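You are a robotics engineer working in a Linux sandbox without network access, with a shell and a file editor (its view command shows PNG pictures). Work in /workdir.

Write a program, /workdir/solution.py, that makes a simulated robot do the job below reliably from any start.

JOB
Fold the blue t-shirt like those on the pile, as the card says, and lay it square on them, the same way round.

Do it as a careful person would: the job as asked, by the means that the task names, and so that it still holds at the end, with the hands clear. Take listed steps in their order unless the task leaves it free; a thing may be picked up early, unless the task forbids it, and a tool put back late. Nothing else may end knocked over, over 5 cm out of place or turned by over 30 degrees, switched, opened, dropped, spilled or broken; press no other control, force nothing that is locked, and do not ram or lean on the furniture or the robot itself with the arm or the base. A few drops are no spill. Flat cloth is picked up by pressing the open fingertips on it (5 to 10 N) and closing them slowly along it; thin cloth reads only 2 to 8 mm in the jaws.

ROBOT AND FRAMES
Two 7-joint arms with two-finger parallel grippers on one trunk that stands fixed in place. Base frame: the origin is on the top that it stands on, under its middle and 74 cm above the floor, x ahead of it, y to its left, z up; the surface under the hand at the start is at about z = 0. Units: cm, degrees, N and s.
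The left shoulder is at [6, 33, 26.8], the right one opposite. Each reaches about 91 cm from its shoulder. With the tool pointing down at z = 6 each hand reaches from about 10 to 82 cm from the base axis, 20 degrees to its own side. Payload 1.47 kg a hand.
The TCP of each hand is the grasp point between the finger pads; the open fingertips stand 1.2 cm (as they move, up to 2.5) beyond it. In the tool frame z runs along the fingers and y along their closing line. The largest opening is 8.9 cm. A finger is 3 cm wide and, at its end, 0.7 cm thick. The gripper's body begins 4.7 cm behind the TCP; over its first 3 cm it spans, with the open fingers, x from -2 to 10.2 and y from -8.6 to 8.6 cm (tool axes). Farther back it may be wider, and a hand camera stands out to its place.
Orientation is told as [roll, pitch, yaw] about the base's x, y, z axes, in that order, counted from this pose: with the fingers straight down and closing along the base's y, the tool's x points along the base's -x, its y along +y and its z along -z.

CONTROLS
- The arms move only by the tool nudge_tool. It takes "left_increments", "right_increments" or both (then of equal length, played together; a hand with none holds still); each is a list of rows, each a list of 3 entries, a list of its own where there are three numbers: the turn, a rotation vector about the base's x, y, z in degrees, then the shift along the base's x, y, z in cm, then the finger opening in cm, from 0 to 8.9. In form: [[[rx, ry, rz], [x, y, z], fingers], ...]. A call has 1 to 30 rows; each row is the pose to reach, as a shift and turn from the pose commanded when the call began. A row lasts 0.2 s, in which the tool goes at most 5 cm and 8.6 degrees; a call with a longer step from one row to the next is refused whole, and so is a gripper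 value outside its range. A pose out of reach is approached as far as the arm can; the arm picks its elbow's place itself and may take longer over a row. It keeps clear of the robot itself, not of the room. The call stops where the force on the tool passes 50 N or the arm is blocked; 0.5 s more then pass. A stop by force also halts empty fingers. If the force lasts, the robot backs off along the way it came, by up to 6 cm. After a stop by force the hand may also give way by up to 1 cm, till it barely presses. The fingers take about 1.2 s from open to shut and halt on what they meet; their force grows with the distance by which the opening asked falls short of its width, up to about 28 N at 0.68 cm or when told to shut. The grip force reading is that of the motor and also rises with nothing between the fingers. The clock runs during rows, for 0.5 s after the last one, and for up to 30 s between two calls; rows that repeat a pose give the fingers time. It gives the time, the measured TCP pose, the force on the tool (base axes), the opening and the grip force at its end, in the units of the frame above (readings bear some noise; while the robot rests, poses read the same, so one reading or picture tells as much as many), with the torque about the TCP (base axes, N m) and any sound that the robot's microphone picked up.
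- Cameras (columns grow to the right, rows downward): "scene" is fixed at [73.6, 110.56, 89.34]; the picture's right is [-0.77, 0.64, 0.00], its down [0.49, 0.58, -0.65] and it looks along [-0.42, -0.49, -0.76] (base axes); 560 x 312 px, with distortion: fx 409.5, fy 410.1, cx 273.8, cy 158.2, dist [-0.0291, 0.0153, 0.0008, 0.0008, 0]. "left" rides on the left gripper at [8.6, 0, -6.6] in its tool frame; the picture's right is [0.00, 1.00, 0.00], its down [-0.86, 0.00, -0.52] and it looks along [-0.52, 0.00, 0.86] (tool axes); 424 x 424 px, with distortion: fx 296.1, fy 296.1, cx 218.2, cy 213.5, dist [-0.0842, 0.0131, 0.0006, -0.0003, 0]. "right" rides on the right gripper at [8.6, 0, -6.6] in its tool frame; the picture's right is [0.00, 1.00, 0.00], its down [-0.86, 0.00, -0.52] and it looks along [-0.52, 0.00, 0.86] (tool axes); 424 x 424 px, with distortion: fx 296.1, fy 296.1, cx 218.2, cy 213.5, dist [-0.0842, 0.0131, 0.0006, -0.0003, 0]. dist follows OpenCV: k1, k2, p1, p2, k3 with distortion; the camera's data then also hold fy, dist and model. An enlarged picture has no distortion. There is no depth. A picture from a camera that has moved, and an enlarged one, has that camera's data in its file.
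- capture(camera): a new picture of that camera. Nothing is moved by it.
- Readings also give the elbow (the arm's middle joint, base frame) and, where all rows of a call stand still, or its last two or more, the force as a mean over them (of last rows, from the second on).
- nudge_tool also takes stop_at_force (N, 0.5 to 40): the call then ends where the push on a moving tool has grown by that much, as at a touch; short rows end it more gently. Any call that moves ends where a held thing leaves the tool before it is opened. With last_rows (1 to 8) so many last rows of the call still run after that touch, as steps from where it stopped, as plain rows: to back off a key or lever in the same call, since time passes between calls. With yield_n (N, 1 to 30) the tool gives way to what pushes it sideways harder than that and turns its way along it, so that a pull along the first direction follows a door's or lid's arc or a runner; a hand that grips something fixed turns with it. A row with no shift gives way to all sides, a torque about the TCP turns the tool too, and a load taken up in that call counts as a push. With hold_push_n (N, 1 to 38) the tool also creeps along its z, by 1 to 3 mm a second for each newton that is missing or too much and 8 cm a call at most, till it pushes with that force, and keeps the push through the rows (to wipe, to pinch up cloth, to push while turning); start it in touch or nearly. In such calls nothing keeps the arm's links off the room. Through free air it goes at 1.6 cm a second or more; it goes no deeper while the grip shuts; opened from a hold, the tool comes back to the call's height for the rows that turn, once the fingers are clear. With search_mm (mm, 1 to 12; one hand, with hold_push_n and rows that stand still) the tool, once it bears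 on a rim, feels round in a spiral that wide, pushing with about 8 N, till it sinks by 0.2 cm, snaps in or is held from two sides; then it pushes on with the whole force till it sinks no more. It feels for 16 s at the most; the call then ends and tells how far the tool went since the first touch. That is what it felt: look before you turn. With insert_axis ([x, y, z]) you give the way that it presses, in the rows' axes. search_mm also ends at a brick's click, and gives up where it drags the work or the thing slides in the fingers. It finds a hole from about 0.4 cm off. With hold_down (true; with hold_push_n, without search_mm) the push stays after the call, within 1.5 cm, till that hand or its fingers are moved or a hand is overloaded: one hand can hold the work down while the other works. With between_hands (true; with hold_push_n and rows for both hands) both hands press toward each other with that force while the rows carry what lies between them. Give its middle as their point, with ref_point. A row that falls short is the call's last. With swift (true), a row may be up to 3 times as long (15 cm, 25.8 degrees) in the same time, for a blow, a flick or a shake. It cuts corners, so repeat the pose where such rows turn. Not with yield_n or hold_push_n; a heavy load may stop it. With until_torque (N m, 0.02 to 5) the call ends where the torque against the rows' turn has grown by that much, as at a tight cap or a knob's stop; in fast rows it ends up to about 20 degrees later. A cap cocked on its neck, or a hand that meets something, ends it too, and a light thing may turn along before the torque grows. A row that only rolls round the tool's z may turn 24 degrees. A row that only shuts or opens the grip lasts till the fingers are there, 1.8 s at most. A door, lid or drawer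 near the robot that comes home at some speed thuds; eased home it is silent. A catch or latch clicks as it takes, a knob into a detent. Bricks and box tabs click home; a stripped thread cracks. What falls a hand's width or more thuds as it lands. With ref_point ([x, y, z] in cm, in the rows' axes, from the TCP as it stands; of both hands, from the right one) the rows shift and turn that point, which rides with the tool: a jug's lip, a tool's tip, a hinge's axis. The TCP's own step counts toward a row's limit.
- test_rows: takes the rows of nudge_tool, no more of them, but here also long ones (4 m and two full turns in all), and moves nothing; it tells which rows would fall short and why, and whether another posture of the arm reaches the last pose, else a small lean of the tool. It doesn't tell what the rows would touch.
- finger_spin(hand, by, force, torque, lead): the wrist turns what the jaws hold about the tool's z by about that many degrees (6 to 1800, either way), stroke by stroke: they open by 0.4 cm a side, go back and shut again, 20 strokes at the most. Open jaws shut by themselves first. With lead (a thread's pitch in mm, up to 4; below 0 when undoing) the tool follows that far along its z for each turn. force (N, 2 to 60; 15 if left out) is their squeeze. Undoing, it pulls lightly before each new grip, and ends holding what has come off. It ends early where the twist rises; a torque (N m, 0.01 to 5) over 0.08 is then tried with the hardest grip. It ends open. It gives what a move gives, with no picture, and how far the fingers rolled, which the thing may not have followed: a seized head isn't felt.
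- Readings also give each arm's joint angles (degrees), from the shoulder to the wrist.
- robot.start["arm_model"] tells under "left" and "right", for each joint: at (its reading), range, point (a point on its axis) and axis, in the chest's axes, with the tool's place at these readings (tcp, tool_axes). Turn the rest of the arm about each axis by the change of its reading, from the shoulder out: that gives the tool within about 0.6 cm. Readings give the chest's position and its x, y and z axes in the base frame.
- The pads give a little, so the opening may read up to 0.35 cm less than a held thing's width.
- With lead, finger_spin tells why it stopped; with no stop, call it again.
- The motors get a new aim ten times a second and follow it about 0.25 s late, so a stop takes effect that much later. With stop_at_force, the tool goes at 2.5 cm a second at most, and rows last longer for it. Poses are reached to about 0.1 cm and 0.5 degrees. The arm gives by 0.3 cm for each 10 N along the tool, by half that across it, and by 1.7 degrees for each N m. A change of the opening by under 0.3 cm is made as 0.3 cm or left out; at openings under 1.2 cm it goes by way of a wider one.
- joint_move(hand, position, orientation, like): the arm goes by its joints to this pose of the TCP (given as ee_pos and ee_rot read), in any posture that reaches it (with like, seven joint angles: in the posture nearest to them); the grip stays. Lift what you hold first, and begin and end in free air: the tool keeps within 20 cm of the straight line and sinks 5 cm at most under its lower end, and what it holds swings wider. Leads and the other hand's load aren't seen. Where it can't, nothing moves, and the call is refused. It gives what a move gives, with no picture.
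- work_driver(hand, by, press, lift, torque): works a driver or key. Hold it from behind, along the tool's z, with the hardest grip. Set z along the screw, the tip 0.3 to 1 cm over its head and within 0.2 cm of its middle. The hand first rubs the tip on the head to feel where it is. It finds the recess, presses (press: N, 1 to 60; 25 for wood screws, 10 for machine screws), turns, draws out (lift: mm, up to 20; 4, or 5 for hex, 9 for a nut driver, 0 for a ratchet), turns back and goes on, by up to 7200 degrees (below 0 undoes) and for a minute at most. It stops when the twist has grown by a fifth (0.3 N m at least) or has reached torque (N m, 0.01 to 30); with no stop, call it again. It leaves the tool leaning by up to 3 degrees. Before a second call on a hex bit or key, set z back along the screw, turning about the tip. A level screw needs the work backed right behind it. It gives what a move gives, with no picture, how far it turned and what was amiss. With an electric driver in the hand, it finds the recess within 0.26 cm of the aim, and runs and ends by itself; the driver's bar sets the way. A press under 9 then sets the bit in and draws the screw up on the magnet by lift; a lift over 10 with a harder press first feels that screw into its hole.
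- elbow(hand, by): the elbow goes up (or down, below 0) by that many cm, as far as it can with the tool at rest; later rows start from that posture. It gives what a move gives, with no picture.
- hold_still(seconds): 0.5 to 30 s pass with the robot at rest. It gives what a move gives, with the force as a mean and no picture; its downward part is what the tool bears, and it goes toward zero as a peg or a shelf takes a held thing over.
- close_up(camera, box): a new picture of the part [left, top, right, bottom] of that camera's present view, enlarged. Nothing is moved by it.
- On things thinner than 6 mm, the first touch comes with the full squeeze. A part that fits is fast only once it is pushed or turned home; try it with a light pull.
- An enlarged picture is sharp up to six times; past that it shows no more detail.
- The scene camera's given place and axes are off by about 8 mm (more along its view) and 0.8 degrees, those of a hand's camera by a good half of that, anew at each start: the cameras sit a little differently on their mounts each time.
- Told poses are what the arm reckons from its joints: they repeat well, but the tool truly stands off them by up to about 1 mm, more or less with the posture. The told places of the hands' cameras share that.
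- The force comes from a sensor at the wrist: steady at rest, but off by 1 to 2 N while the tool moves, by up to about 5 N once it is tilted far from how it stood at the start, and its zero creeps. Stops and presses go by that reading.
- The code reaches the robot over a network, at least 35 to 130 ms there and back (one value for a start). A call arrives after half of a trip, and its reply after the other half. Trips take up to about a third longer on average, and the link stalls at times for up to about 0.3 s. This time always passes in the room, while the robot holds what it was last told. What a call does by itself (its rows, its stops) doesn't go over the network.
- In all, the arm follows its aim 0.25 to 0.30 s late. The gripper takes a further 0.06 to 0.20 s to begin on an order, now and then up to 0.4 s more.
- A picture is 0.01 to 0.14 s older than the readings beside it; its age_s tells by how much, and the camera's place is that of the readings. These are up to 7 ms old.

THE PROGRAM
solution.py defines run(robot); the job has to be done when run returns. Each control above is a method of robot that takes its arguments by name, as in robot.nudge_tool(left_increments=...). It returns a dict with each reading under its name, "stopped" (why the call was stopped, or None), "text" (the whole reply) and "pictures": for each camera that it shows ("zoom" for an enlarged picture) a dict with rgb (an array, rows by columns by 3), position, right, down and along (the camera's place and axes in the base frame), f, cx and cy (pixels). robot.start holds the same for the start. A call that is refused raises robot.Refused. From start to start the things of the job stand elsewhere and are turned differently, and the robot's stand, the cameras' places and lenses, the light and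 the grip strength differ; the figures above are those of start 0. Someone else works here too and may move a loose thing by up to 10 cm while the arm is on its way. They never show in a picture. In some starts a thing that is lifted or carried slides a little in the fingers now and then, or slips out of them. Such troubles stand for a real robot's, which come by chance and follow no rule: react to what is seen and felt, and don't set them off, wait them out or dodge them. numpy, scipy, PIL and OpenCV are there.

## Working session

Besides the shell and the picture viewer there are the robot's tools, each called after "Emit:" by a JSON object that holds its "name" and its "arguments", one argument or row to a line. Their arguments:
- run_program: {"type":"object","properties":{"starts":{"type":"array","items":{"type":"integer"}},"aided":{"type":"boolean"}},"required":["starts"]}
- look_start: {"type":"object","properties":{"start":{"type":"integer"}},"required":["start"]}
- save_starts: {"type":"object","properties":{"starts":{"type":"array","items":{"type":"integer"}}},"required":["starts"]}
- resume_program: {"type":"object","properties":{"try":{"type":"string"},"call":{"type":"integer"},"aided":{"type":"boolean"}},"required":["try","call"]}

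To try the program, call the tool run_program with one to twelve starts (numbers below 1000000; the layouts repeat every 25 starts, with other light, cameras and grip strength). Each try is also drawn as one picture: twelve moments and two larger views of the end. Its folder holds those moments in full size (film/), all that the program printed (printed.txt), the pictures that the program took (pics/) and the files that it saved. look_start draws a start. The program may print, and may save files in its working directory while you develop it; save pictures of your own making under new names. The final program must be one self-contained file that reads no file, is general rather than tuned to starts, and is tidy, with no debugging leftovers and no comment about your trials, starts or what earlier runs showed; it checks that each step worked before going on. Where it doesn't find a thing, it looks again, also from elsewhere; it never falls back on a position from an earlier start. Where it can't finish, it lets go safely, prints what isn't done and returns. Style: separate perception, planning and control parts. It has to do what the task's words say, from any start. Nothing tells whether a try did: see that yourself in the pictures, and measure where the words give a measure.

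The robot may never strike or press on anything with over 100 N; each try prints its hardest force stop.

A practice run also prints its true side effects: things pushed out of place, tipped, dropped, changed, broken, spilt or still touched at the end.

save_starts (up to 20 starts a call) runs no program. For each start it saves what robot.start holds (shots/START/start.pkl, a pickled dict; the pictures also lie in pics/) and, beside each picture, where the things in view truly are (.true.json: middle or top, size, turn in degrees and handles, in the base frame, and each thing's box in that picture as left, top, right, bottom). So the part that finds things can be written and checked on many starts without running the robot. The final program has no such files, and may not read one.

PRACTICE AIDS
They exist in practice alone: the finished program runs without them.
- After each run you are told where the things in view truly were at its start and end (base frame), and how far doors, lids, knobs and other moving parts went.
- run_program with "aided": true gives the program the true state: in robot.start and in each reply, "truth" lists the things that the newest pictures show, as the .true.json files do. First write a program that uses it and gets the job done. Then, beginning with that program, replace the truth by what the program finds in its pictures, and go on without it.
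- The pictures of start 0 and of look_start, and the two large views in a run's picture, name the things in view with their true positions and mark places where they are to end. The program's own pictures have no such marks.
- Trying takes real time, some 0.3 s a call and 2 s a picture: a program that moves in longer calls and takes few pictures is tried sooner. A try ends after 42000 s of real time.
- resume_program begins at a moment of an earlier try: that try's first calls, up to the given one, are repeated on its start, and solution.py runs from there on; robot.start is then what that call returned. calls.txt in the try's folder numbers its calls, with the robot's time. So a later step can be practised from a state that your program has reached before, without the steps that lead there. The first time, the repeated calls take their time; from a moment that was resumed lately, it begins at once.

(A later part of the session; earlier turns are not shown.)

```bash
cd /workdir; cat src/c_plan.py
```

```text
# ------------------------------------------------------------------ planning

class Aim:
    """Where a hand's shut fingertips go. Yaw is the side that its camera stands out to;
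    lean points to where the wrist stands and is as long as the tilt in degrees."""

    FIELDS = ("tip", "yaw", "opening", "lean")

    def __init__(self, tip=None, yaw=None, opening=None, lean=None):
        self.tip = None if tip is None else np.asarray(tip, float)
        self.lean = None if lean is None else np.zeros(2) + lean
        self.yaw, self.opening = yaw, opening

    def after(self, last):
        return Aim(*[getattr(last if getattr(self, name) is None else self, name) for name in self.FIELDS])

    def toward(self, other, share):
        return Aim(*[(1 - share) * getattr(self, name) + share * getattr(other, name) for name in self.FIELDS])


def both(left, right, **pace):
    return {"left": left, "right": right, **pace}


def other(hand):
    return HANDS[1 - HANDS.index(hand)]


class Site:
    """The table, with x toward its front edge and y along that edge toward the pile and on to the table's end."""

    def __init__(self, edge, end, pile, shoulders):
        self.edge, self.end = edge, end
        self.home = self.pile = pile
        self.shoulders = {hand: shoulders[hand][:2] for hand in HANDS}
        self.mast = -0.25 * (self.shoulders["left"] + self.shoulders["right"])
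        self.feet = np.array([self.mast, *self.shoulders.values()])
        self.bed = self.plan_bed()
        self.clearing = self.plan_clearing()
        self.stand = self.plan_stand()
        self.parking = self.plan_parking()

    def crowding(self, hand, xy):
        """By how much a hand there lacks room from the robot itself."""
        limits = ((self.shoulders[hand], 21.0), (self.shoulders[other(hand)], 15.0), (self.mast, MAST_ROOM))
        return sum(excess(limit - distance(xy, centre)) for centre, limit in limits)

    def room(self, points):
        """How near the robot's feet come to those points."""
        return np.linalg.norm(np.reshape(points, (-1, 1, 2)) - self.feet, axis=-1).min()

    def rubbing(self, line):
        return excess(7.0 - self.room(along(line)))

    def plan_bed(self):
        """Where the open shirt lies: along the table's edge, the collar away from the pile."""
        def cost(bed):
            spots = (("right", (-13, 6)), ("right", (12, 0)), ("left", (-13, 65)), ("left", (-12.5, 4)))
            rubbing = self.rubbing(bed.outer([[-FOLD_HALF - 1, 2], [-FOLD_HALF - 1, HEM_CORNER[1]]]))
            return (3 * sum(self.crowding(hand, bed.outer(spot)) for hand, spot in spots) + 12 * rubbing
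                    + 2.5 * bed.origin[0] + 0.1 * abs(bed.origin[1] + BED_LENGTH - self.home.origin[1]))

        return min((Placement([self.edge - inset, y], 0) for inset in np.arange(23.5, 26.1, 0.5)
                    for y in np.arange(min(12.0, self.end - BED_LENGTH - 3), -30, -0.5)), key=cost)

    def plan_parking(self):
        """Where the pile waits while the shirt needs the room."""
        clear = self.bed.origin[1] + BED_LENGTH
        if self.home.origin[1] > clear + 1:
            return self.home
        lane = max(self.home.origin[0] + 0.7, self.loading(self.stand).origin[0])
        return Placement([lane, min(clear + 3.5, self.end - 3)], 0)

    def plan_clearing(self):
        """Where the shirt is lifted by the right hand and its tail is within the left one's reach."""
        def cost(spot):
            return (self.crowding("left", spot - [10, 0]) + self.crowding("right", spot + TAIL_DRAG)
                    + excess(distance(spot, self.shoulders["right"]) - 66) + excess(spot[1] - self.bed.origin[1] - 48)
                    + 0.1 * abs(spot[1] - self.bed.origin[1] - 37))

        return min((np.array([self.edge - 20, y]) for y in range(-10, 60)), key=cost)

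    def plan_stand(self):
        """Where the folded shirt lies ready, so that both hands can draw it onto the pile beside it."""
        def cost(stand):
            pile = self.loading(stand)
            stretch = excess(distance(pile.outer([15.5, 12]), self.shoulders["right"]) - 76)
            rubbing = (self.rubbing(stand.outer([[-18, 8], [-18, -8], [-15, -14.5], [18, -14.5]]))
                       + self.rubbing(pile.outer([[-19.5, -14], [-19.5, 30]])))
            crowding = (self.crowding("right", stand.outer([3, -4])) + self.crowding("left", stand.outer([-9, 12]))
                        + self.crowding("left", pile.outer([-7, 12])))
            shift = pile.origin - self.home.origin
            return (stretch + 4 * (rubbing + crowding + excess(0.7 - shift[0])) + 0.5 * excess(shift[0] - 2)
                    + 0.1 * abs(shift[1]) + 0.15 * abs(pile.angle - self.home.angle))

        return min((Placement([self.edge - inset, y], angle) for inset in np.arange(18.5, 25)
                    for y in range(-20, 25) for angle in (0, 3, 6)), key=cost)

    @staticmethod
    def loading(parcel):
        """Where the pile has to be for a folded shirt that lies there."""
        return Placement(parcel.outer([0, LOADING_GAP]), parcel.angle)

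    @property
    def pile_start(self):
        return self.pile.outer(PILE_HALF * [[1, -1], [-1, -1]])[:, 1].min()

    def trail(self, hand):
        """Where that hand lifts the shirt clear of the table, and where it goes from there to lay the tail out."""
        if hand == "right":
            return self.clearing, self.clearing + TAIL_DRAG
        start = self.clearing - [0, 14]
        return start, start + TAIL_DRAG * [1, -1]

    def free_spot(self):
        """Where there is room to put the shirt down."""
        return np.array([self.edge - 21, min(self.clearing[1] - 5, self.pile_start - 19)])

    def floor(self, xy):
        """The highest thing that fingers can meet there."""
        return PILE_TOP if (abs(self.pile.inner(xy[:2])) - PILE_HALF).max() < 2.0 else 0.0

    def above(self, xy, height):
        return at(xy, self.floor(xy) + height)

    def rest(self, hand):
        """Where a hand waits, out of the other's way."""
        x, y = self.shoulders[hand]
        tip = [x + 22, y + 42, 46] if hand == "left" else [x + 31, min(y + 4, self.stand.origin[1] - 26), 35]
        return Aim(tip, 45, WIDE, 0)

    @staticmethod
    def lookout(xy, height, yaw=0.0):
        """Where the left hand's camera looks down on that spot."""
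        return Aim(at(xy, height), yaw, WIDE, -18 * heading(yaw))

    def overview(self, hand):
        """Where that hand's camera sees all of the open shirt."""
        if hand == "left":
            return Aim([self.edge - 21, self.bed.origin[1] + 40, 56], 0, WIDE, [-18, 7])
        return Aim([self.edge - 21, self.bed.origin[1] + 22, 52], 0, WIDE, [-18, -14])

    def grip(self, hand, xy, closing, opening=3.5):
        """A pinch on the table with the fingers closing along that bearing and the camera away from the arm."""
        xy = np.array([min(xy[0], self.edge - 1.7 - abs(heading(closing)[0])), xy[1]])
        outward = bearing(xy - self.shoulders[hand]) - (20 if hand == "right" else 0)
        return Aim(self.above(xy, 0), outward + wrap(closing + 90 - outward, 180), opening, 0)

    def corner_grip(self, hand, corner, closing=None):
        return self.grip(hand, corner.outer([-1.9, 0]), corner.angle if closing is None else closing, 4.0)


def loose_end(outline, site):
    """The corner of a heap that most likely is an end of the shirt: sharp, far out, and not over the table's edge."""
    def cost(corner):
        x = corner.origin[0]
        return corner.width - 2 * distance(corner.origin, outline.points.mean(0)) - 0.5 * x + 90 * (x > site.edge - 1)

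    return min(outline.corners(3.0), key=cost)


def tail_end(outline, way):
    """The corner that trails farthest that way; of two that lie about as far, the one farther in on the table."""
    corners = outline.corners()
    farthest = max(corners, key=lambda corner: way * corner.origin[1])
    rivals = [corner for corner in corners if way * (farthest.origin[1] - corner.origin[1]) < 9 and corner.width < 135]
    return min(rivals + [farthest], key=lambda corner: corner.origin[0])


def holding_up(site, width):
    """The hands that far apart, high before the table's edge."""
    middle = np.array([site.edge + 3, site.bed.origin[1] + 39, 56])
    return both(Aim(middle + [0, width / 2, 0], 90, lean=0), Aim(middle - [0, width / 2, 0], 90, lean=0))


def draping_path(site, span, slack):
    """What hangs between the hands comes to lie with its lowest part outermost and that much of its top in folds."""
    right = np.array([site.edge - DRAPE_INSET, site.bed.origin[1] + 5])
    left = right + [0, span - 1.5]
    outset = np.array([24, 0, 44]) + excess(29 - slack) * np.array([1, 0, -1])
    back = [0.4 * excess(slack - 30), 0]
    return [both(Aim(at(left, 0) + outset), Aim(at(right, 0) + outset)),
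            both(Aim(at(left, slack)), Aim(at(right, slack)), speed=16),
            both(Aim(site.above(left + back, 5)), Aim(at(right + back, 3)))]


def laying_path(site, span, overreach):
    """Held by a shoulder and the hem, the shirt hangs out before the table and is then drawn onto it over the edge.

    The overreach is how much farther out from the shirt's middle the hem is held; that part is laid back over it."""
    def held(x, z, hem=(0.0, 1.0), lean=0.0, **pace):
        y = site.bed.origin[1] + SHOULDER_GRIP[1]
        out, rise = overreach * np.array(hem)
        return both(Aim([x + out, y + np.sqrt(span ** 2 - out ** 2 - rise ** 2), z + rise], 90, lean=[lean, 0]),
                    Aim([x, y, z], 90, lean=0), **pace)

    fold = site.bed.origin[0] - FOLD_HALF + 1.5
    path = [held(site.edge + 8, 50), {"rows": 3}, held(site.edge + 7, 22), held(site.edge + 4, 5),
            held(fold + 8, 4.5, (0, 1.4), 8, speed=15), held(fold, 2.0, (0, 1.8), 14, speed=12)]
    if overreach:
        arc = (((0, 1), 14), ((0.6, 0.6), 7), ((0.85, 0.1), 0))
        path += [held(fold, 1.8, hem, lean, speed=12) for hem, lean in arc]
    return path


def outer_ends(shirt, overreach):
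    """Just inside the shoulder on the outer fold line, and just inside the hem that far beyond the line."""
    across = shirt.hem.inner(shirt.corner)[1] + HEM_CORNER[0] - FOLD_GRIP - overreach
    return both(shirt.hem.outer([shirt.outline.extent(shirt.hem, 0, across) - 1.9, across]),
                shirt.collar.outer([FOLD_GRIP, 1.9 - shirt.outline.extent(shirt.collar, -90, FOLD_GRIP)]))


def turning_over(shirt, spots, folds):
    """Arcs that take the held spots of the shirt over its outer fold line."""
    path = []
    for angle in (50, 90, 130, 180):
        station = {"speed": 15.0, "rows": 3}
        for hand, (across, down) in spots.items():
            flap = (across - folds[hand] - 0.8) * heading(angle)
            station[hand] = Aim(at(shirt.outer([folds[hand] + 0.8 + flap[0], down]), max(2.2, 0.9 * flap[1] + 0.7)))
        path.append(station)
    return path


def rolling_over(shirt, spot, tip):
    """A low arc that takes the sleeve, held at that spot short of its tip, over the outer fold line."""
    across, down = spot
    end = 0.8 * (tip - across) - 5.4
    return [{"right": Aim(at(shirt.outer([across + share * (end - across), down]), height)), "speed": 13.0}
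            for share, height in ((0.08, 6), (0.4, 10), (0.72, 9), (0.94, 5.5), (1.0, 3))]


def turning_path(site, start, goal):
    """Places on the folded shirt's way, with its turn made clear of the robot's feet and the table's edge."""
    def cost(spot):
        return (excess(31 - site.room(spot)) + 0.5 * excess(spot[0] - site.edge + 23)
                + 0.1 * (distance(start.origin, spot) + distance(spot, goal.origin)))

    spot = min(goal.origin + lattice((-8, 1), (0, 40), 1.0).reshape(-1, 2), key=cost)
    if abs(wrap(goal.angle - start.angle)) < 20:
        return [start, start.toward(goal, 1.0)]
    turning = [Placement(spot, start.toward(goal, share).angle) for share in (0.05, 0.35, 0.7, 1.04)]
    return [start, *turning, Placement(goal.origin, turning[-1].angle)]


def next_push(site):
    """The side of the pile to push on, as the way from its middle to that side, and how far to move it."""
    pile = site.pile
    shift = pile.inner(site.home.origin)
    axis = int(abs(shift[1]) > min(3.0, abs(shift[0])))
    shift[1 - axis] = np.clip(shift[1 - axis], -0.15 * abs(shift[axis]), 0.15 * abs(shift[axis]))
    side = -np.sign(shift[axis]) * PILE_HALF[axis] * pile.axes[axis]
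    shift = shift @ pile.axes
    if site.rubbing(pile.outer(-PILE_HALF) + np.array([[0, 0], shift])):
        shift[0] = max(shift[0], 0.0)
    return side, shift


def shoulder_spots(site, strip):
    """Where the hands take the strip by its shoulders: as near its sides as the robot's mast allows."""
    def spot(across):
        return np.array([across, 1.9 - strip.outline.extent(strip, -90, across)])

    inner, outer = strip.sides([7])[0] - [1.9, 1.6]
    shift = min(np.arange(0, 2.6, 0.25),
                key=lambda shift: excess(MAST_ROOM - distance(strip.outer(spot(shift - inner)), site.mast)))
    return both(spot(shift - inner), spot(outer))


def folding_line(site, strip, middle, travel):
    """Where the lifted shoulders are drawn back to, so that the hands can carry them all the way over."""
    def cost(line):
        inner, outer = line.outer([[-FOLD_HALF, 0], [FOLD_HALF, 0]])
        left, right = site.shoulders["left"], site.shoulders["right"]
        onward = travel * line.axes[1]
        crowding = (excess(7.5 - distance(inner, site.mast)) + excess(14 - distance(inner, right))
                    + excess(16 - distance(outer, right)))
        strain = excess(distance(outer + onward, right) - 74) + excess(20.5 - distance(inner + onward, left))
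        return 4 * crowding + strain + 0.3 * abs(line.origin - middle).sum()

    origins = [middle + [x, y] @ strip.axes for x in range(0, 6) for y in range(-32, 0)]
    return min((Placement(origin, bearing(strip.hem - origin) - 90) for origin in origins), key=cost)


def two_handed(frame, spots, height, lean, speed):
    """Both hands at their spots in that frame, leaning along its y."""
    return {**{hand: Aim(at(frame.outer(spot), height), frame.angle, lean=lean * frame.axes[1])
               for hand, spot in spots.items()}, "speed": speed}


def drawing_back(start, line, spots):
    """The shoulders are raised, drawn taut and taken back to the folding line."""
    taut = {hand: spot * [1.03, 1] for hand, spot in spots.items()}
    return [two_handed(start, taut, 5, 10, 12), two_handed(start.toward(line, 0.1), taut, 15, 45, 12),
            two_handed(line, taut, 17, 45, 12)]


def carrying_over(site, line, spots, travel):
    """The shoulders go over to the hem, so high that the half that lies on the table is not dragged along."""
    def held(gone, height, lean, speed):
        turned = {hand: spot * [1, 1 - 2 * gone / travel] + [0, gone] for hand, spot in spots.items()}
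        return two_handed(line, turned, height, lean, speed)

    landing = 25 if line.inner(site.shoulders["left"])[1] < travel else 8
    return [held(12, 17, 65, 18), held(travel - 26, 17.5, 35, 18), held(travel - 8.5, 18.5, landing, 18), {"rows": 2},
            held(travel - 2.5, 10, landing, 12), held(travel, 2, landing, 12)]


def stroking_collar(parcel, height):
    """Two fingertips side by side brush from the chest out over the collar."""
    def aim(beyond, z):
        return {"left": Aim(at(parcel.outer(parcel.mark.origin - [beyond, 0]), z), parcel.angle + 180, 6.5, 0)}

    return [aim(5, 12), aim(5, 5), *[{**aim(beyond, height), "speed": 9.0} for beyond in (8, 20)], aim(21, 12)]


def towing(parcel, pile, spots):
    """The held side is raised so high that little of the shirt rubs on the pile, and is laid on the pile's far side.

    The goal allows for how the cloth shifts as the fingers let go."""
    goal = Placement(pile.outer([-0.8, -0.8]), pile.angle - 2.8)

    def short_of_goal(back):
        return Placement(goal.outer([0, -back]), goal.angle)

    places = ((parcel, 8), (parcel.toward(goal, 0.25), 17), (parcel.toward(goal, 0.55), 19),
              (short_of_goal(5.8), 18), (short_of_goal(1.8), 11), (goal, PILE_TOP + 2.2))
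    return [two_handed(frame, spots, height, 8, 13) for frame, height in places]
```

```bash
cd /workdir; cat src/d_control.py
```

```text
# ------------------------------------------------------------------- control

class Arms:
    """Both arms, moved by their fingertips in the working frame."""

    FINGER = 2.5
    HAND_LENGTH = 27.2
    WRIST_OFFSET = 7.6
    WRIST_RANGE = (19.0, 62.5)

    def __init__(self, robot):
        self.robot = robot
        self.state = robot.start
        self.model = robot.start["arm_model"]
        self.aims = {}
        self.camera_bias = {}
        self.set_frame(0.0)

    def set_frame(self, angle):
        for aim in self.aims.values():
            aim.tip = spin(self.angle - angle).apply(aim.tip)
            aim.lean = spin(self.angle - angle).apply(at(aim.lean, 0))[:2]
            aim.yaw += self.angle - angle
        self.angle = angle
        self.to_base = spin(angle)
        chest = np.array(self.state["chest position"])
        self.shoulders = {hand: spin(-angle).apply(chest + self.model[hand]["point"][0]) for hand in HANDS}

    def call(self, name, **arguments):
        try:
            reply = getattr(self.robot, name)(**arguments)
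        except self.robot.Refused as refusal:
            raise Trouble(f"{name} was refused: {refusal}")
        if "left_ee_pos" in reply:
            self.state = reply
        return reply

    def picture(self, camera):
        data = self.call("capture", camera=camera)["pictures"][camera]
        return Picture(data, self.to_base.inv(), self.camera_bias.get(camera, (0.0, 0.0)))

    def measured(self, hand):
        return (np.array(self.state[hand + "_ee_pos"], float),
                Rotation.from_euler("xyz", self.state[hand + "_ee_rot"], degrees=True))

    def tip(self, hand):
        position, turn = self.measured(hand)
        return self.to_base.inv().apply(position - self.FINGER * turn.apply(UP))

    def holds(self, hand, thickness=0.09):
        return self.aims[hand].opening == 0 and self.state[hand + "_opening"] > thickness

    def holding(self):
        return [hand for hand in HANDS if self.holds(hand)]

    def contorted(self, hand):
        angles = self.state[hand + "_joint angles"]
        return max(abs(angles[2]), abs(angles[4])) > 25

    def azimuth(self, hand, xy):
        return bearing(self.to_base.apply(at(xy, 0) - self.shoulders[hand])) - self.angle

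    def leaning(self, hand, aim):
        """The hand's turn: as asked, but leaning as far as the arm's reach and the trunk demand."""
        turn = Rotation.from_rotvec(np.cross(UP, at(aim.lean, 0)), degrees=True) * spin(aim.yaw + 180)
        ahead = at(heading(-self.angle), 0)
        own_side = self.to_base.apply(aim.tip)[1] * (1 if hand == "left" else -1)
        lacking = np.interp(own_side, (-3, 4), (15, 7)) - (aim.tip + self.HAND_LENGTH * turn.apply(UP)) @ ahead
        crowding = np.clip(lacking / self.HAND_LENGTH, 0, 0.7)
        turn = Rotation.from_rotvec(np.cross(UP, ahead) * np.arcsin(crowding)) * turn
        offset = aim.tip - self.shoulders[hand]
        hinge = np.cross(unit(at(offset, 0)), UP)
        angles = np.radians(np.arange(-40, 110, 0.5))
        backs = Rotation.from_rotvec(angles[:, None] * hinge).apply(turn.apply(UP))
        wrists = offset + self.HAND_LENGTH * backs + self.WRIST_OFFSET * np.cross(hinge, backs)
        stretch = np.linalg.norm(wrists, axis=1)
        excess = np.maximum(0, np.maximum(self.WRIST_RANGE[0] - stretch, stretch - self.WRIST_RANGE[1]))
        excess += np.maximum(0, 12.0 - wrists @ unit(at(offset, 0)))
        return Rotation.from_rotvec(angles[np.argmin(excess + 5.0 * abs(angles))] * hinge) * turn

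    def levelled(self, hand, aim):
        """The aim, turned as little as it takes for both fingertips of a leaning hand to touch."""
        def cost(yaw):
            tilt = abs(self.leaning(hand, Aim(yaw=yaw, lean=0).after(aim)).apply([0, 1, 0])[2])
            return 1000 * max(0.0, tilt - 0.1) + abs(yaw - aim.yaw)

        return Aim(yaw=min(aim.yaw + np.arange(-90, 91, 10), key=cost)).after(aim)

    def pose(self, hand, aim):
        turn = self.to_base * self.leaning(hand, aim)
        return self.to_base.apply(aim.tip) + self.FINGER * turn.apply(UP), turn

    def swing(self, hand, aim):
        """Take an empty hand there by its joints, elbow up and wrist in the middle of its range."""
        position, turn = self.pose(hand, aim)
        sense = np.sign(self.model[hand]["axis"][0][2])
        azimuth = self.azimuth(hand, aim.tip)
        like = [sense * (azimuth + self.angle), -15, 0, 90, 0, 80, sense * wrap(azimuth - aim.yaw)]
        self.call("joint_move", hand=hand, position=position.tolist(),
                  orientation=turn.as_euler("xyz", degrees=True).tolist(), like=[float(q) for q in like])
        self.aims[hand] = aim

    def relax(self, hand, aim=None):
        """Bring the arm into its usual posture, where it stands or at that aim, if it finds a way there."""
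        try:
            self.swing(hand, aim or self.aims[hand])
        except Trouble:
            pass

    def leg(self, starts, goals, speed, least_rows):
        """Position, turn and aim of each hand, row by row from the starts to the goals."""
        longest = max(np.linalg.norm(goals[hand].tip - starts[hand].tip) for hand in goals)
        count = max(least_rows, int(np.ceil(longest / (0.2 * speed))))

        def poses(share):
            aims = {hand: starts[hand].toward(goals[hand], share) for hand in goals}
            return {hand: (*self.pose(hand, aim), aim) for hand, aim in aims.items()}

        rows, last = [], poses(0.0)
        for index in range(1, count + 1):
            following = poses(index / count)
            turns = {hand: (following[hand][1] * last[hand][1].inv()).as_rotvec() for hand in goals}
            parts = int(np.ceil(max(max(np.linalg.norm(following[hand][0] - last[hand][0]) / 4.8,
                                        np.degrees(np.linalg.norm(turns[hand])) / 8.0, 0.1) for hand in goals)))
            for share in np.arange(1, parts + 1) / parts:
                rows.append({hand: ((1 - share) * last[hand][0] + share * following[hand][0],
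                                    Rotation.from_rotvec(share * turns[hand]) * last[hand][1],
                                    following[hand][2]) for hand in goals})
            last = following
        return rows

    def move(self, *stations, **options):
        """Go through the stations: dicts of an Aim for each hand that moves, with speed (cm/s) or rows."""
        hands = [hand for hand in HANDS if any(hand in station for station in stations)]
        aims, rows = {hand: self.aims[hand] for hand in hands}, []
        for station in stations:
            goals = {hand: station.get(hand, Aim()).after(aims[hand]) for hand in hands}
            rows += self.leg(aims, goals, station.get("speed", 22.0), station.get("rows", 1))
            aims = goals
        origins = {hand: self.measured(hand) for hand in hands}
        stopped = None
        while rows and not stopped:
            rows = self.lead_in(origins, rows[0]) + rows
            batch, rows = rows[:30], rows[30:]
            increments = {hand + "_increments": [
                [(row[hand][1] * origins[hand][1].inv()).as_rotvec(degrees=True).tolist(),
                 (row[hand][0] - origins[hand][0]).tolist(), float(np.clip(row[hand][2].opening, 0, WIDE))]
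                for row in batch] for hand in hands}
            stopped = self.call("nudge_tool", **increments, **options)["stopped"]
            for hand in hands:
                on_track = distance(self.measured(hand)[0], batch[-1][hand][0]) < 0.8
                origins[hand] = batch[-1][hand][:2] if on_track else self.measured(hand)
                if stopped:
                    aims[hand] = Aim(opening=aims[hand].opening).after(self.reached(hand, batch))
        for hand in hands:
            astray = stopped or distance(self.tip(hand), aims[hand].tip) > 1.5
            self.aims[hand] = Aim(self.tip(hand)).after(aims[hand]) if astray else aims[hand]
        return stopped

    def reached(self, hand, rows):
        """The aim of the row at which the hand stands."""
        position, turn = self.measured(hand)
        return min((row[hand] for row in rows),
                   key=lambda pose: distance(pose[0], position) + 20 * (pose[1] * turn.inv()).magnitude())[2]

    @staticmethod
    def lead_in(origins, row):
        """Rows that bridge the gap if the hands stand too far from the first row."""
        turns = {hand: (row[hand][1] * turn.inv()).as_rotvec() for hand, (_, turn) in origins.items()}
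        parts = int(np.ceil(max(max(np.linalg.norm(row[hand][0] - origins[hand][0]) / 4.98,
                                    np.degrees(np.linalg.norm(turns[hand])) / 8.55) for hand in origins)))
        return [{hand: (position + (row[hand][0] - position) * index / parts,
                        Rotation.from_rotvec(turns[hand] * index / parts) * turn, row[hand][2])
                 for hand, (position, turn) in origins.items()} for index in range(1, parts)]
```

```bash
cd /workdir; sed -n 1,260p src/e_job.py
```

```text
class Job:
    """The steps of the job, each checked before the next."""

    def __init__(self, robot):
        self.arms = Arms(robot)
        self.site = None
        self.outline = None
        self.on_pile = False
        self.pile_under_top = Placement([0, 0], 0)

    # -- looking

    def survey(self):
        """Find the pile, the table's edge and its end; two views of the pile tell how the camera sits."""
        arms = self.arms
        arms.swing("right", Aim([36, -40, 35], 0, WIDE, 0))
        for spot, yaw in (([37, 40], 15), ([25, 58], 15), ([45, 25], 0), ([40, 55], -30)):
            arms.swing("left", Aim(at(spot, 58), yaw, WIDE, -31 * heading(yaw)))
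            pile = find_pile(arms.picture("left")) or find_pile(arms.picture("scene"))
            if pile is None:
                continue
            sightings = []
            for turn in (120, 0):
                self.go({"left": Site.lookout(pile.outer(PRINT_ON_PILE), 56, pile.angle + turn)})
                sightings.append(find_pile(arms.picture("left"), pile.origin))
            if all(sightings):
                shift = (sightings[0].origin - sightings[1].origin) @ pile.axes.T
                bias = np.linalg.solve(Placement([0, 0], 120).axes.T - np.eye(2), shift)
                arms.camera_bias["left"] = bias * (np.linalg.norm(bias) < 2)
            picture = arms.picture("left")
            pile = find_pile(picture, pile.origin)
            edge = pile and find_edge(picture, pile, (17, 45), (-50, 25))
            if edge:
                break
        else:
            raise Trouble("the pile and the table's edge were not found")
        room = free_run(picture, Placement(pile.origin, edge.angle + 90), (21, 50))
        frame = Placement([0, 0], edge.angle)
        pile = Placement(frame.inner(pile.origin), pile.angle - edge.angle)
        arms.set_frame(edge.angle)
        self.site = Site(frame.inner(edge.origin)[0], pile.origin[1] + room, pile, arms.shoulders)

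    def view_from(self, lookout, hand="left"):
        """A picture of that hand's camera. The other hand makes way unless it holds the shirt."""
        arms, idle = self.arms, other(hand)
        self.go({hand: lookout} if arms.holds(idle) else {hand: lookout, idle: self.site.rest(idle)})
        for arm in HANDS:
            if arms.contorted(arm) and not arms.holds(arm):
                arms.relax(arm)
        if distance(arms.tip(hand), lookout.tip) > 8:
            raise Trouble(f"the {hand} hand has no room to look")
        return arms.picture(hand)

    def look(self, height=0.5, lookout=None, hand="left"):
        """The shirt's outline on the bare table."""
        site = self.site
        picture = self.view_from(lookout or site.overview(hand), hand)
        self.outline = TopView(picture, site.edge, (site.bed.origin[1] - 35, site.pile_start - 0.4), height).cloth()
        return self.outline

    def look_at_heap(self):
        """A near view of the shirt, wherever it lies on the table. If no hand sees it there, it may be on the pile."""
        for hand in HANDS:
            try:
                heap = self.look(hand=hand).points.mean(0)
            except Trouble:
                continue
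            return self.look(0.5, Site.lookout([self.site.edge - 22, heap[1]], 46))
        self.on_pile = True
        raise Trouble("the shirt is not in view")

    def look_at_pile(self, expected):
        for shift, height in ((0, 50), (-18, 58), (12, 58)):
            top = find_pile(self.view_from(Site.lookout(expected + [0, shift], height)), expected)
            if top:
                self.site.pile = Placement(top.outer(self.pile_under_top.origin), top.angle + self.pile_under_top.angle)
                return self.site.pile
        raise Trouble("the pile is not in view")

    def look_at_stack(self, height):
        site = self.site
        picture = self.view_from(Site.lookout(site.pile.origin, 52))
        return TopView(picture, site.edge + 3, site.pile.origin[1] + np.array([-26, 26]), height).cloth()

    # -- handling

    def go(self, *stations):
        stopped = self.arms.move(*stations)
        if stopped:
            raise Trouble(stopped)

    def carry(self, *stations):
        self.go(*stations)
        for hand in HANDS:
            if self.arms.aims[hand].opening == 0 and not self.arms.holds(hand):
                raise Trouble(f"the {hand} hand has no cloth in it")

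    def touch(self, grips, force, approach=14.0):
        arms = self.arms
        grips = {hand: arms.levelled(hand, grip) for hand, grip in grips.items()}
        self.go({hand: Aim(grip.tip + approach * UP).after(grip) for hand, grip in grips.items()},
                {hand: Aim(grip.tip + 2.2 * UP) for hand, grip in grips.items()})
        for hand, grip in grips.items():
            if distance(arms.tip(hand)[:2], grip.tip[:2]) > 1.5:
                raise Trouble(f"the {hand} hand does not get there")
            arms.move({hand: Aim(at(grip.tip, -1.5)), "speed": 2.5}, stop_at_force=force)

    def pinch(self, grips, least=both(0.15, 0.15)):
        """Pinch up at least that much cloth; a hand that gets less tries again farther in."""
        arms = self.arms
        for approach in (14.0, 4.0, 4.0):
            self.touch(grips, 5.0, approach)
            self.go({hand: Aim(arms.aims[hand].tip - 0.14 * UP) for hand in grips},
                    {hand: Aim(opening=0) for hand in grips})
            grips = {hand: Aim(grip.tip + at(self.outline.inward(grip.tip[:2]), 0)).after(grip)
                     for hand, grip in grips.items() if not arms.holds(hand, least[hand])}
            if not grips:
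                return
            self.go({hand: Aim(arms.aims[hand].tip + 0.5 * UP, opening=grip.opening) for hand, grip in grips.items()})
        raise Trouble("the fingers get no hold of the cloth")

    def held_spots(self, frame):
        return {hand: frame.inner(self.arms.tip(hand)[:2]) for hand in HANDS}

    def release(self, wipes):
        """Let go, stroking the pinched edge flat on the way out."""
        ends = {hand: self.arms.aims[hand].tip + at(wipe, 0) for hand, wipe in wipes.items()}
        ends = {hand: at(end, max(end[2], self.site.floor(end) + 1.5)) for hand, end in ends.items()}
        self.go({hand: Aim(opening=2.5) for hand in ends},
                {**{hand: Aim(end) for hand, end in ends.items()}, "speed": 8.0},
                {hand: Aim(end + 12 * UP) for hand, end in ends.items()})

    def slide(self, hand, places, spot):
        """Press two fingertips on that spot of a flat thing and slide it from the first place through the others."""
        arms, start = self.arms, places[0]
        self.touch({hand: Aim(self.site.above(start.outer(spot), 0), start.angle + 90, WIDE, 0)}, 3.5)
        yaw, height = arms.aims[hand].yaw, arms.tip(hand)[2]
        aims = [Aim(at(place.outer(spot), height), yaw + place.angle - start.angle) for place in places[1:]]
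        arms.move(*[{hand: aim, "speed": 11.0, "rows": 3} for aim in (Aim(), *aims)], hold_push_n=7.0)
        lifted = {hand: Aim(at(arms.tip(hand), 14))}
        if arms.move(lifted):
            self.go(lifted)

    def put_down(self):
        """Lay whatever the hands still hold on the bare table, and take them away."""
        arms, site = self.arms, self.site
        holding = arms.holding()
        if len(holding) == 2:
            middle = at(site.free_spot(), 40)
            arms.move({hand: Aim(at(arms.tip(hand), 40)) for hand in HANDS},
                      both(Aim(middle + [0, 16, 0], lean=0), Aim(middle - [0, 16, 0], lean=0)))
        for hand in HANDS:
            if hand not in holding[:1]:
                self.withdraw(hand)
        for hand in holding[:1]:
            self.on_pile = False
            spot = site.free_spot()
            arms.move({hand: Aim(at(arms.tip(hand), 62), lean=0)}, {hand: Aim(at(spot - [0, 24], 74))},
                      {"rows": 3}, {hand: Aim(at(spot, 46))}, {hand: Aim(at(spot + [0, 14], 6))})
            self.withdraw(hand)

    def withdraw(self, hand):
        tip = self.arms.tip(hand)
        self.arms.move({hand: Aim(at(tip, max(tip[2], self.site.floor(tip) + 1)), opening=4.0)},
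                       {hand: Aim(at(tip, max(tip[2], 25)))}, {hand: self.site.rest(hand)})

    def take_off_pile(self):
        """Lift a shirt that lies badly off the pile: by what hangs over most, or else by its chest."""
        site = self.site
        self.on_pile = False
        self.outline = self.look_at_stack(PILE_TOP)
        overhang = (abs(site.pile.inner(self.outline.rim)) - PILE_HALF).max(1)
        spot = self.outline.rim[overhang.argmax()]
        spot = spot + 2 * self.outline.inward(spot) if overhang.max() > 8 else site.pile.outer([-12, 0])
        self.pinch({"left": site.grip("left", spot, site.pile.angle + 90, 4.5)})
        self.put_down()

    # -- making room

    def slide_pile(self, goal):
        pile = self.look_at_pile(self.site.pile.origin)
        for _ in range(4):
            if distance(pile.origin, goal.origin) < 1.6:
                return
            self.slide("left", [pile, goal], [-0.5, -3])
            pile = self.look_at_pile(goal.origin)
        raise Trouble("the pile does not slide")

    def push_pile_home(self):
        """With the fingertips against the lowest shirt's side, so that the top one is left as it lies."""
        site = self.site
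        for _ in range(6):
            if distance(site.pile.origin, site.home.origin) < 2.8:
                return
            side, shift = next_push(site)
            behind = unit(side)
            start = site.pile.origin + side + 4.7 * behind
            end = start - 4 * behind + shift
            self.go({"left": Aim(at(start, 16), 45 + wrap(bearing(side) - 45, 180), WIDE, 15 * behind)},
                    {"left": Aim(at(start, -0.5)), "speed": 12.0}, {"left": Aim(at(end, -0.5)), "speed": 8.0},
                    {"left": Aim(at(end + 3 * behind, 0))}, {"left": Aim(at(end + 3 * behind, 14))})
            self.look_at_pile(site.pile.origin + shift)
        raise Trouble("pushing does not get it there")

    # -- opening the heap

    def take_end(self, corner):
        """The right hand takes a corner; the left one fetches it first if it lies too far off."""
        site = self.site
        if distance(corner.origin, site.shoulders["right"]) > 82 or site.crowding("right", corner.origin) > 3:
            spot = np.array([site.edge - 18, site.clearing[1] - 12])
            self.go({"right": site.rest("right")})
            self.pinch({"left": site.corner_grip("left", corner)})
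            self.carry({"left": Aim(at(corner.origin, 20))}, {"left": Aim(at(spot + [0, 8], 30))},
                       {"left": Aim(at(spot, 2))})
            self.release({"left": (0, -3)})
            corner = min(self.look().corners(), key=lambda found: distance(found.origin, spot))
        self.go({"left": site.rest("left")})
        self.pinch({"right": site.corner_grip("right", corner)})

    def take_tail(self, holder):
        """The shirt hangs out from that hand and trails on the table; the other one takes its far end."""
        site, free = self.site, other(holder)
        start, end = site.trail(holder)
        way, tip = np.sign(start[1] - end[1]), self.arms.tip(holder)
        self.carry({holder: Aim(at((tip[:2] + start) / 2, max(tip[2], 22)))})
        for height in (48, 29):
            self.carry({free: site.rest(free)}, {holder: Aim(at(start, height + 32), 90, lean=0)},
                       {"rows": 4}, {holder: Aim(at(end, height)), "speed": 18})
            tail = tail_end(self.look(hand=free), way)
            if way * (tail.origin[1] - end[1]) > 12:
                break
        self.pinch({free: site.corner_grip(free, tail)})

    def spread(self, slack=None):
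        """Raise both held points and draw them gently apart. Gives the length of cloth between them."""
        arms, site = self.arms, self.site
        self.carry({hand: Aim(at(arms.tip(hand), max(arms.tip(hand)[2], 16))) for hand in HANDS},
                   holding_up(site, slack or np.clip(distance(arms.tip("left"), arms.tip("right")), 40, 56)))
        arms.move({**holding_up(site, 80), "speed": 2.5}, stop_at_force=2.0)
        if len(arms.holding()) < 2:
            raise Trouble("the shirt slipped out while it was spread")
        return distance(arms.tip("left"), arms.tip("right"))

    def drape(self, span, slack):
        """Lay what hangs between the hands on the table. The right hand lets go and looks."""
        self.carry(*draping_path(self.site, span, slack))
        self.release({"right": (0, -2)})
        return Drape(self.look(hand="right"), self.site.edge - DRAPE_INSET, span)

    def regrip(self, drape, slack):
        """Take hold of two better points of the draped shirt. Gives the slack that the next drape needs."""
        site = self.site
        if drape.reach < 11 and slack > 12:
            self.pinch({"right": site.corner_grip("right", drape.dropped)})
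            return 12
        if drape.right_sleeve and not drape.hem:
            self.pinch({"right": site.corner_grip("right", drape.lowest)})
```

```bash
cd /workdir; sed -n 260,500p src/e_job.py; cat dev/dbg.py dev/f4.py dev/mk.sh dev/ed.py
```

```text
            self.pinch({"right": site.corner_grip("right", drape.lowest)})
            return 37
        self.release({"left": (0, 0)})
        if drape.hem:
            self.pinch(both(site.corner_grip("left", drape.hem[1], 90), site.corner_grip("right", drape.dropped)))
            return 29
        if drape.left_sleeve:
            self.pinch(both(site.corner_grip("left", drape.lowest), site.corner_grip("right", drape.dropped)))
            return 37
        self.take_end(drape.lowest)
        self.take_tail("right")
        return 32

    def take_by_side(self):
        """From any two points, regrip till the right hand has a shoulder and the left the very corner of the hem.

        Under both sleeves hangs the whole hem. Under a sleeve and the opposite hem corner hangs the other
        sleeve, with its shoulder and the collar."""
        slack, by_hem = 32, False
        for _ in range(10):
            self.mind_time()
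            span = self.spread()
            diagonal = by_hem or span > 76.5
            drape = self.drape(span, min(slack, 29) if diagonal else slack)
            if diagonal and drape.left_sleeve:
                shirt = drape.left_sleeve
                self.pinch({"right": Aim(at(shirt.outer(SHOULDER_GRIP), 0), shirt.angle + 90, 3.5, 0)})
                return self.spread()
            slack, by_hem = self.regrip(drape, slack), bool(drape.hem)
        raise Trouble("the shirt does not come untangled")

    def lay_out(self, span, overreach):
        """Draw the shirt onto the table; the side that lies beyond the hands comes to lie on top."""
        self.carry(*laying_path(self.site, span, overreach))
        self.release({"left": (2.5 if overreach else -1.5, 0), "right": (-1.5, 0)})
        shirt = OpenShirt(self.look(), self.site.bed)
        if shirt.miss > 2.5 or shirt.skew > 8:
            raise Trouble("the shirt does not lie open")
        return shirt

    def turn_over(self, shirt, overreach):
        """Lift the open shirt by its outer side and lay it out on its other face."""
        ends = outer_ends(shirt, overreach)
        self.pinch({hand: self.site.grip(hand, end, shirt.angle) for hand, end in ends.items()})
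        self.carry({hand: Aim(at(end - [4, 0], 16)) for hand, end in ends.items()},
                   {hand: Aim(at(end - [4, 0], 44)) for hand, end in ends.items()})
        length = distance(*ends.values())
        return self.lay_out(max(min(self.spread(length) - 1, 63.5), length + 0.5), overreach)

    def open_out(self):
        """Bring the shirt to lie open, back up, with its inner side and sleeve folded in.

        Held by the hem's corner, front and back hang together; only the last turn is made on the fold line."""
        shirt = self.lay_out(min(self.take_by_side() - 1, 63), CORNER_OVERREACH)
        for _ in range(4):
            front_up = shirt.outline.shows_print()
            shirt = self.turn_over(shirt, 0.0 if front_up else CORNER_OVERREACH)
            if front_up and shirt.lies_true() and not shirt.outline.shows_print():
                return shirt
        raise Trouble("the shirt does not come to lie flat on its front")

    # -- folding

    def fold_outer_side(self, shirt):
        """Turn the outer side in by its hem corner and its sleeve's root; that draws the sleeve onto the table.

        The left hand keeps the hem corner in place till the sleeve is folded in as well."""
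        site = self.site
        grips = {"left": site.grip("left", shirt.corner - [1.7, 1.8] @ shirt.axes, shirt.angle),
                 "right": site.grip("right", shirt.outer([22.5, 12]), shirt.angle)}
        if min(shirt.inner(grip.tip[:2])[0] for grip in grips.values()) < FOLD_HALF + 4:
            raise Trouble("the outer side does not lie on the table")
        folds = {"left": STRIP_WIDTH - shirt.outline.extent(shirt, 180, -60) + 1.1,
                 "right": 0.75 * STRIP_WIDTH - 0.5 * shirt.outline.extent(shirt, 180, -12) + 2.6}
        self.pinch(grips)
        self.carry(*turning_over(shirt, self.held_spots(shirt), folds))
        self.release({"right": -2 * shirt.axes[0]})
        outline = self.look(1.0, hand="right")
        self.fold_outer_sleeve(shirt, outline)
        surplus = outline.extent(shirt, 0, 61) + outline.extent(shirt, 180, -61) - STRIP_WIDTH
        if surplus > 1:
            shift = at(min(1.5 * surplus, 6) * shirt.axes[0], 0)
            self.carry({"left": Aim(self.arms.aims["left"].tip - shift), "speed": 8.0})
        self.release({"left": -2.5 * shirt.axes[0]})
        return Strip(self.look(1.0), site.bed)

    def fold_outer_sleeve(self, shirt, outline):
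        """Roll what sticks out of the sleeve over onto the back."""
        site = self.site
        shirt = Placement(find_collar(outline, site.bed, (-10, 9))[0].origin, shirt.angle)
        reach, down = find_sleeve_tip(outline, shirt, site.edge)
        if reach > FOLD_HALF + 2:
            self.pinch({"right": site.grip("right", shirt.outer([reach - 1.6, down]), shirt.angle)})
            self.carry(*rolling_over(shirt, self.held_spots(shirt)["right"], reach))
            self.release({"right": -4.5 * shirt.axes[0]})

    def fold_across(self, strip):
        """Carry the shoulders over to the hem, so that the hem ends up behind and the front on top."""
        arms, site = self.arms, self.site
        widths = strip.sides(range(8, 62, 3)).sum(1)
        if widths.max() > 31.3 or widths.min() < 25:
            raise Trouble("the sides are not folded in evenly")
        flat = arms.picture("scene")
        self.pinch({hand: Aim(at(strip.outer(spot), 0), strip.angle, 3.8, 0)
                    for hand, spot in shoulder_spots(site, strip).items()}, both(0.25, 0.25))
        start = Placement((arms.tip("left") + arms.tip("right"))[:2] / 2, strip.angle)
        across, down = strip.inner(start.origin)
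        travel = 2 * (FOLD_LENGTH - down) - FOLD_LOSS
        line = folding_line(site, strip, start.origin, travel)
        self.carry(*drawing_back(start, line, self.held_spots(start)))

        trailing = strip.inner(line.origin)[1] + np.array([37, 50])
        middle = np.diff(strip.sides(np.arange(*trailing, 2))).mean() / 2
        drift = sideways_shift(flat, arms.picture("scene"), strip, trailing)
        landing = strip.outer([across + middle + drift - 0.3, trailing.mean()])
        line = Placement(line.origin, bearing(landing - line.origin) - 90)
        self.carry(*carrying_over(site, line, self.held_spots(line), travel))
        self.release({hand: 5 * line.axes[1] for hand in HANDS})

    def finish_parcel(self):
        """Stroke the collar out if it still lies turned back, and measure the folded shirt."""
        parcel = place = Parcel(self.look(1.5))
        for height in (1.9, 1.3):
            if not parcel.shows_collar():
                self.go(*stroking_collar(parcel, height))
                parcel = Parcel(self.look(1.5))
            if distance(parcel.origin, place.origin) > 5:
                self.slide("left", [parcel, place], [3, 0])
                parcel = Parcel(self.look(1.5))
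        if not parcel.shows_collar() or abs(parcel.size - FOLDED_SIZE).max() > 2.2 or parcel.bulge() > 1.45:
            raise Trouble("the shirt is not folded neatly and to size")
        return parcel

    # -- putting it on the pile

    def turn_round(self, parcel):
        """Slide the folded shirt to its stand, turning it the way round of the pile."""
        stand = self.site.stand
        for _ in range(4):
            self.go({"left": self.site.rest("left")})
            self.arms.relax("right", Aim(at(parcel.origin, 18), parcel.angle + 90, WIDE, 0))
            self.slide("right", turning_path(self.site, parcel, stand), [3, -2])
            parcel = Parcel(self.look(1.5, Site.lookout(stand.origin, 48)))
            if abs(wrap(stand.angle - parcel.angle)) < 7 and distance(stand.origin, parcel.origin) < 2.5:
                return parcel
        raise Trouble("the folded shirt did not turn")

    def stack(self, parcel):
        """Tow the folded shirt up onto the pile by both ends of the side next to it, with all layers in the grip."""
        pile = self.site.pile
        hem = 2 * parcel.size[0] - HEM_CORNER[1] + 2
        lengthwise = {"left": hem + 3.0 - parcel.size[0] / 2, "right": parcel.size[0] / 2 - 2.6}
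        spots = {hand: np.array([x, parcel.outline.extent(parcel, 90, -x) - 1.9]) for hand, x in lengthwise.items()}
        self.pinch({hand: Aim(at(parcel.outer(spot), 0.8), parcel.angle, 4.5, 8 * parcel.axes[1])
                    for hand, spot in spots.items()}, both(0.65, 0.5))
        self.on_pile = True
        self.carry(*towing(parcel, pile, self.held_spots(parcel)))
        self.release({hand: 1.5 * pile.axes[1] for hand in HANDS})

    def check_stack(self, parcel, bare_pile):
        pile = self.site.pile
        stack = self.look_at_stack(PILE_TOP + 1.0)
        place = parcel.placed_on(bare_pile, stack)
        signs = np.array([[1, 1], [1, -1], [-1, -1], [-1, 1]])
        misses = pile.inner(place.outer(signs * parcel.size / 2)) - signs * FOLDED_SIZE / 2
        if max(abs(misses).max(), (abs(pile.inner(stack.rim)) - FOLDED_SIZE / 2).max()) > 2.4:
            raise Trouble("the shirt does not lie square on the pile")
        top = self.look_at_pile(pile.origin)
        self.pile_under_top = Placement(top.inner(pile.origin), pile.angle - top.angle)
        self.site.pile = pile

    # -- the whole job

    def pick_up(self):
        """Take the shirt by two ends. A hand that still has it after a slip of the other keeps its hold."""
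        site, holding = self.site, self.arms.holding()
        if len(holding) == 1 and distance(site.pile.origin, site.parking.origin) < 2 and not self.on_pile:
            self.withdraw(other(holding[0]))
            return self.take_tail(holding[0])
        self.put_down()
        if self.on_pile:
            self.take_off_pile()
        self.slide_pile(site.parking)
        self.take_end(loose_end(self.look_at_heap(), site))
        self.take_tail("right")

    def attempt(self):
        site = self.site
        self.pick_up()
        self.fold_across(self.fold_outer_side(self.open_out()))
        parcel = self.turn_round(self.finish_parcel())
        self.slide_pile(site.loading(parcel))
        bare_pile = self.look_at_stack(PILE_TOP)
        self.stack(parcel)
        self.check_stack(parcel, bare_pile)

    def mind_time(self):
        if self.arms.state["clock"] > TIME_LIMIT:
            raise TimeUp("time is up")

    def fold_and_stack(self):
        """Whenever a step fails, the shirt is taken up and opened out anew."""
        for count in range(ATTEMPTS):
            self.mind_time()
            try:
                return self.attempt()
            except Trouble as trouble:
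                print(f"Attempt {count + 1} failed: {trouble}.")
        raise Trouble("no attempt worked")

    def tidy_up(self):
        """Let go of everything, bring the pile back to its place and take the hands away."""
        if self.arms.holding():
            self.put_down()
        try:
            if self.on_pile:
                self.push_pile_home()
            else:
                self.slide_pile(self.site.home)
        finally:
            for hand in HANDS:
                self.withdraw(hand)


def run(robot):
    job = Job(robot)
    try:
        job.survey()
        job.fold_and_stack()
    except (Trouble, TimeUp) as reason:
        print(f"Not done: the shirt does not lie neatly folded on the pile ({reason}).")
    try:
        if job.site:
            job.tidy_up()
    except Trouble as reason:
        print(f"Not done: the pile may not be back in its place ({reason}).")


# ---- development only
import time, pickle, json, os, traceback
np.set_printoptions(precision=1,suppress=True,linewidth=200)
def log(*a): print(*a,file=open('log.txt','a'))
Arms.force=lambda s,h:s.to_base.inv().apply(s.state[h+"_wrist_force"])
_call=Arms.call
DEV={}
def _dcall(s,name,**k):
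    t=time.time(); s.n=getattr(s,'n',0)+1; DEV['arms']=s
    try: r=_call(s,name,**k)
    except Trouble as e:
        log(f'#{s.n} REFUSED',e); raise
    if name in('capture','close_up'):
        out=[]
        for th in r.get('truth') or []:
            if th['name']=='blue t-shirt':
                s.P=P=s.to_base.inv().apply(np.array(th['own_corners']+[th['neck']])); out+=['TRUTH',*P,'C',*s.to_base.inv().apply(np.array(th['corners']))[:,:2],'open',th['lies_open'],'top',th['top_z'],{k:v for k,v in th.items() if k not in('name','centre','corners','top_z','own_corners','lies_open','neck','box')} or '']
            elif th['name'].startswith('folded') and th['centre'][2]>2: out+=['PILE',s.to_base.inv().apply(th['centre'])[:2],round(wrap(th['yaw']-90-s.angle,180),1)]
        log(f"#{s.n} pic {k.get('camera')}",*out)
    else:
        extra=[l for l in r['text'].split('\n') if 'reach' in l or 'short' in l or 'sound' in l or 'heard' in l]
        log(f"#{s.n} {name[:5]} real {time.time()-t:.0f} t={s.state['clock']}",*[f"| {h[0]} {s.tip(h)} F{s.force(h)} o{s.state[h+'_opening']} q{[int(q) for q in s.state[h+'_joint angles']]}" for h in HANDS if h+'_increments' in k or k.get('hand')==h],(r.get('stopped') or '')[:110],*extra)
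    return r
Arms.call=_dcall
def fmt(o):
    if isinstance(o,Placement): return f"<{o.origin} {o.angle:.1f} {getattr(o,'size','')}{round(getattr(o,'width',0)) or ''}>"
    if isinstance(o,Aim): return f"Aim({o.tip} y{o.yaw and round(o.yaw)})"
    if isinstance(o,(tuple,list)): return '('+' '.join(fmt(x) for x in o)+')'
    if isinstance(o,dict): return ' '.join(k[0]+':'+fmt(v) for k,v in o.items())
    if isinstance(o,float): return f'{o:.1f}'
    return str(o) if isinstance(o,(str,int,np.ndarray)) else ''
def enc(o):
    if isinstance(o,dict): return {k:enc(v) for k,v in o.items()}
    if isinstance(o,list): return [enc(v) for v in o]
    if type(o).__name__ in globals() and hasattr(o,'__dict__') and not isinstance(o,Rotation): return ('@'+type(o).__name__,enc(o.__dict__))
    return o
def dec(o):
    if isinstance(o,tuple) and len(o)==2 and isinstance(o[0],str) and o[0][0]=='@':
        x=object.__new__(globals()[o[0][1:]]); x.__dict__.update(dec(o[1])); return x
    if isinstance(o,dict): return {k:dec(v) for k,v in o.items()}
    if isinstance(o,list): return [dec(v) for v in o]
    return o
def _wrap(name,f,job=False):
    def g(*a,**k):
        old=DEV.get('step')
        if job:
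            j=a[0]; n=getattr(j.arms,'n',0); log('>>',name,fmt(a[1:])); DEV['step']=name if name not in('pinch','look','slide') else DEV.get('step')
            if name not in('pinch','look','slide'): pickle.dump(enc(dict(angle=j.arms.angle,aims=j.arms.aims,site=j.site,n=n,bias=j.arms.camera_bias)),open(f'ck_{n:03d}_{name}.pkl','wb'))
        try: r=f(*a,**k)
        except Exception as e:
            log('!!',name,repr(e)[:150]); raise
        finally: DEV['step']=old
        if fmt(r): log('  =',name,fmt(r))
        if name in('open_out','fold_outer_side'): prof(r)
        return r
    return g
for _n in list(vars(Job)):
    if _n[0]!='_' and callable(getattr(Job,_n)) and _n not in('go','carry','touch','release','look','view_from','mind_time','look_at_pile','look_at_stack','held_spots','look_at_heap','withdraw'): setattr(Job,_n,_wrap(_n,getattr(Job,_n),True))
for _n in 'find_pile find_edge find_collar loose_end tail_end find_hem find_sleeve folding_line free_run sideways_shift next_push find_sleeve_tip'.split():
    if _n in globals(): globals()[_n]=_wrap(_n,globals()[_n])
_pi=Parcel.__init__
def _dpi(p,o): _pi(p,o); log('  parcel',fmt(p),'mark',fmt(p.mark),'collar',p.shows_collar())
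Parcel.__init__=_dpi
Parcel.bulge=_wrap('bulge',Parcel.bulge)
Parcel.placed_on=_wrap('placed_on',Parcel.placed_on)
_shirt=TopView.cloth
def _dshirt(v,*a,**k):
    o=None
    try: o=_shirt(v,*a,**k); return o
    finally:
        A=DEV['arms']; np.savez_compressed(f"top_{A.n:03d}_{DEV['step']}.npz",rgb=v.rgb.astype(np.uint8),o=v.xy[0,0],mask=o.mask if o else is_blue(v.rgb),P=getattr(A,'P',np.zeros((0,3))))
TopView.cloth=_dshirt
_carry=Job.carry
def _dcarry(j,*st,**k):
    try: _carry(j,*st,**k)
    finally:
        if DEV['step'] in FILM: j.arms.picture('scene')
Job.carry=_dcarry
FILM=('stack',);FILM0=('turn_over','lay_out','fold_outer_side','fold_outer_sleeve','fold_across','stack_by_fold','stack_by_sides','stack')
def restore(job,d,ck):
    import glob
    c=dec(pickle.load(open(f'/workdir/runs/{d}/{ck}.pkl','rb')))
    job.arms.set_frame(c['angle']); job.arms.aims=c['aims']; job.site=c['site']; job.arms.camera_bias=c.get('bias',{'left':np.array([0.8,0])}); job.arms.n=c['n']; DEV['arms']=job.arms
def prof(s):
    vs=range(6,66,6); sd=Strip.sides(s,vs); log('  frame',fmt(s),'miss',round(s.miss,1),'len',s.outline.extent(s,90,0),'corner',s.inner(s.corner) if hasattr(s,'corner') else ''); log('  inner',sd[:,0]); log('  outer',sd[:,1]); log('  width',sd.sum(1)); return s
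def check(j):
    DEV['step']='check'; s=j.site
    TopView(j.view_from(Site.lookout(s.pile.origin,50)),s.edge,s.pile.origin[1]+np.array([-40,30]),4.5).cloth()
TIME_LIMIT=1000; FILM=()
_run=run
_survey=Job.survey
def _s(j):
    _survey(j); s=j.site; log('site',s.edge,fmt(s.pile),fmt(s.bed)); log('end',s.end,'park',fmt(s.parking),'clear',s.clearing,'stand',fmt(s.stand),'bias',j.arms.camera_bias)
Job.survey=_s
def run(robot):
    log(time.ctime())
    try: _run(robot)
    except Exception: log(traceback.format_exc()[-900:])
    DEV['arms'].picture('scene'); log('END',time.ctime())
_di=Drape.__init__
def _dd(d,o,l,s): _di(d,o,l,s); log('  drape reach',round(d.reach),fmt(d.lowest),'hem',bool(d.hem),'L',bool(d.left_sleeve),'R',bool(d.right_sleeve))
Drape.__init__=_dd
#!/bin/bash
cd /workdir
cat src/[a-e]_*.py dev/dbg.py $1 > solution.py
python -c "exec(open('solution.py').read())"; python -m pyflakes solution.py 2>/dev/null; date
import os
os.chdir('/workdir')
def sub(f,a,b,n=1):
    s=open(f).read(); assert s.count(a)>=1,(f,a); open(f,'w').write(s.replace(a,b) if n==0 else s.replace(a,b,n))
def between(f,a,b,new):
    s=open(f).read(); i=s.index(a); j=s.index(b,i) if b else len(s); open(f,'w').write(s[:i]+new+s[j:])
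A,B,C,D,E=['src/'+x for x in('a_base.py','b_sight.py','c_plan.py','d_control.py','e_job.py')]
```

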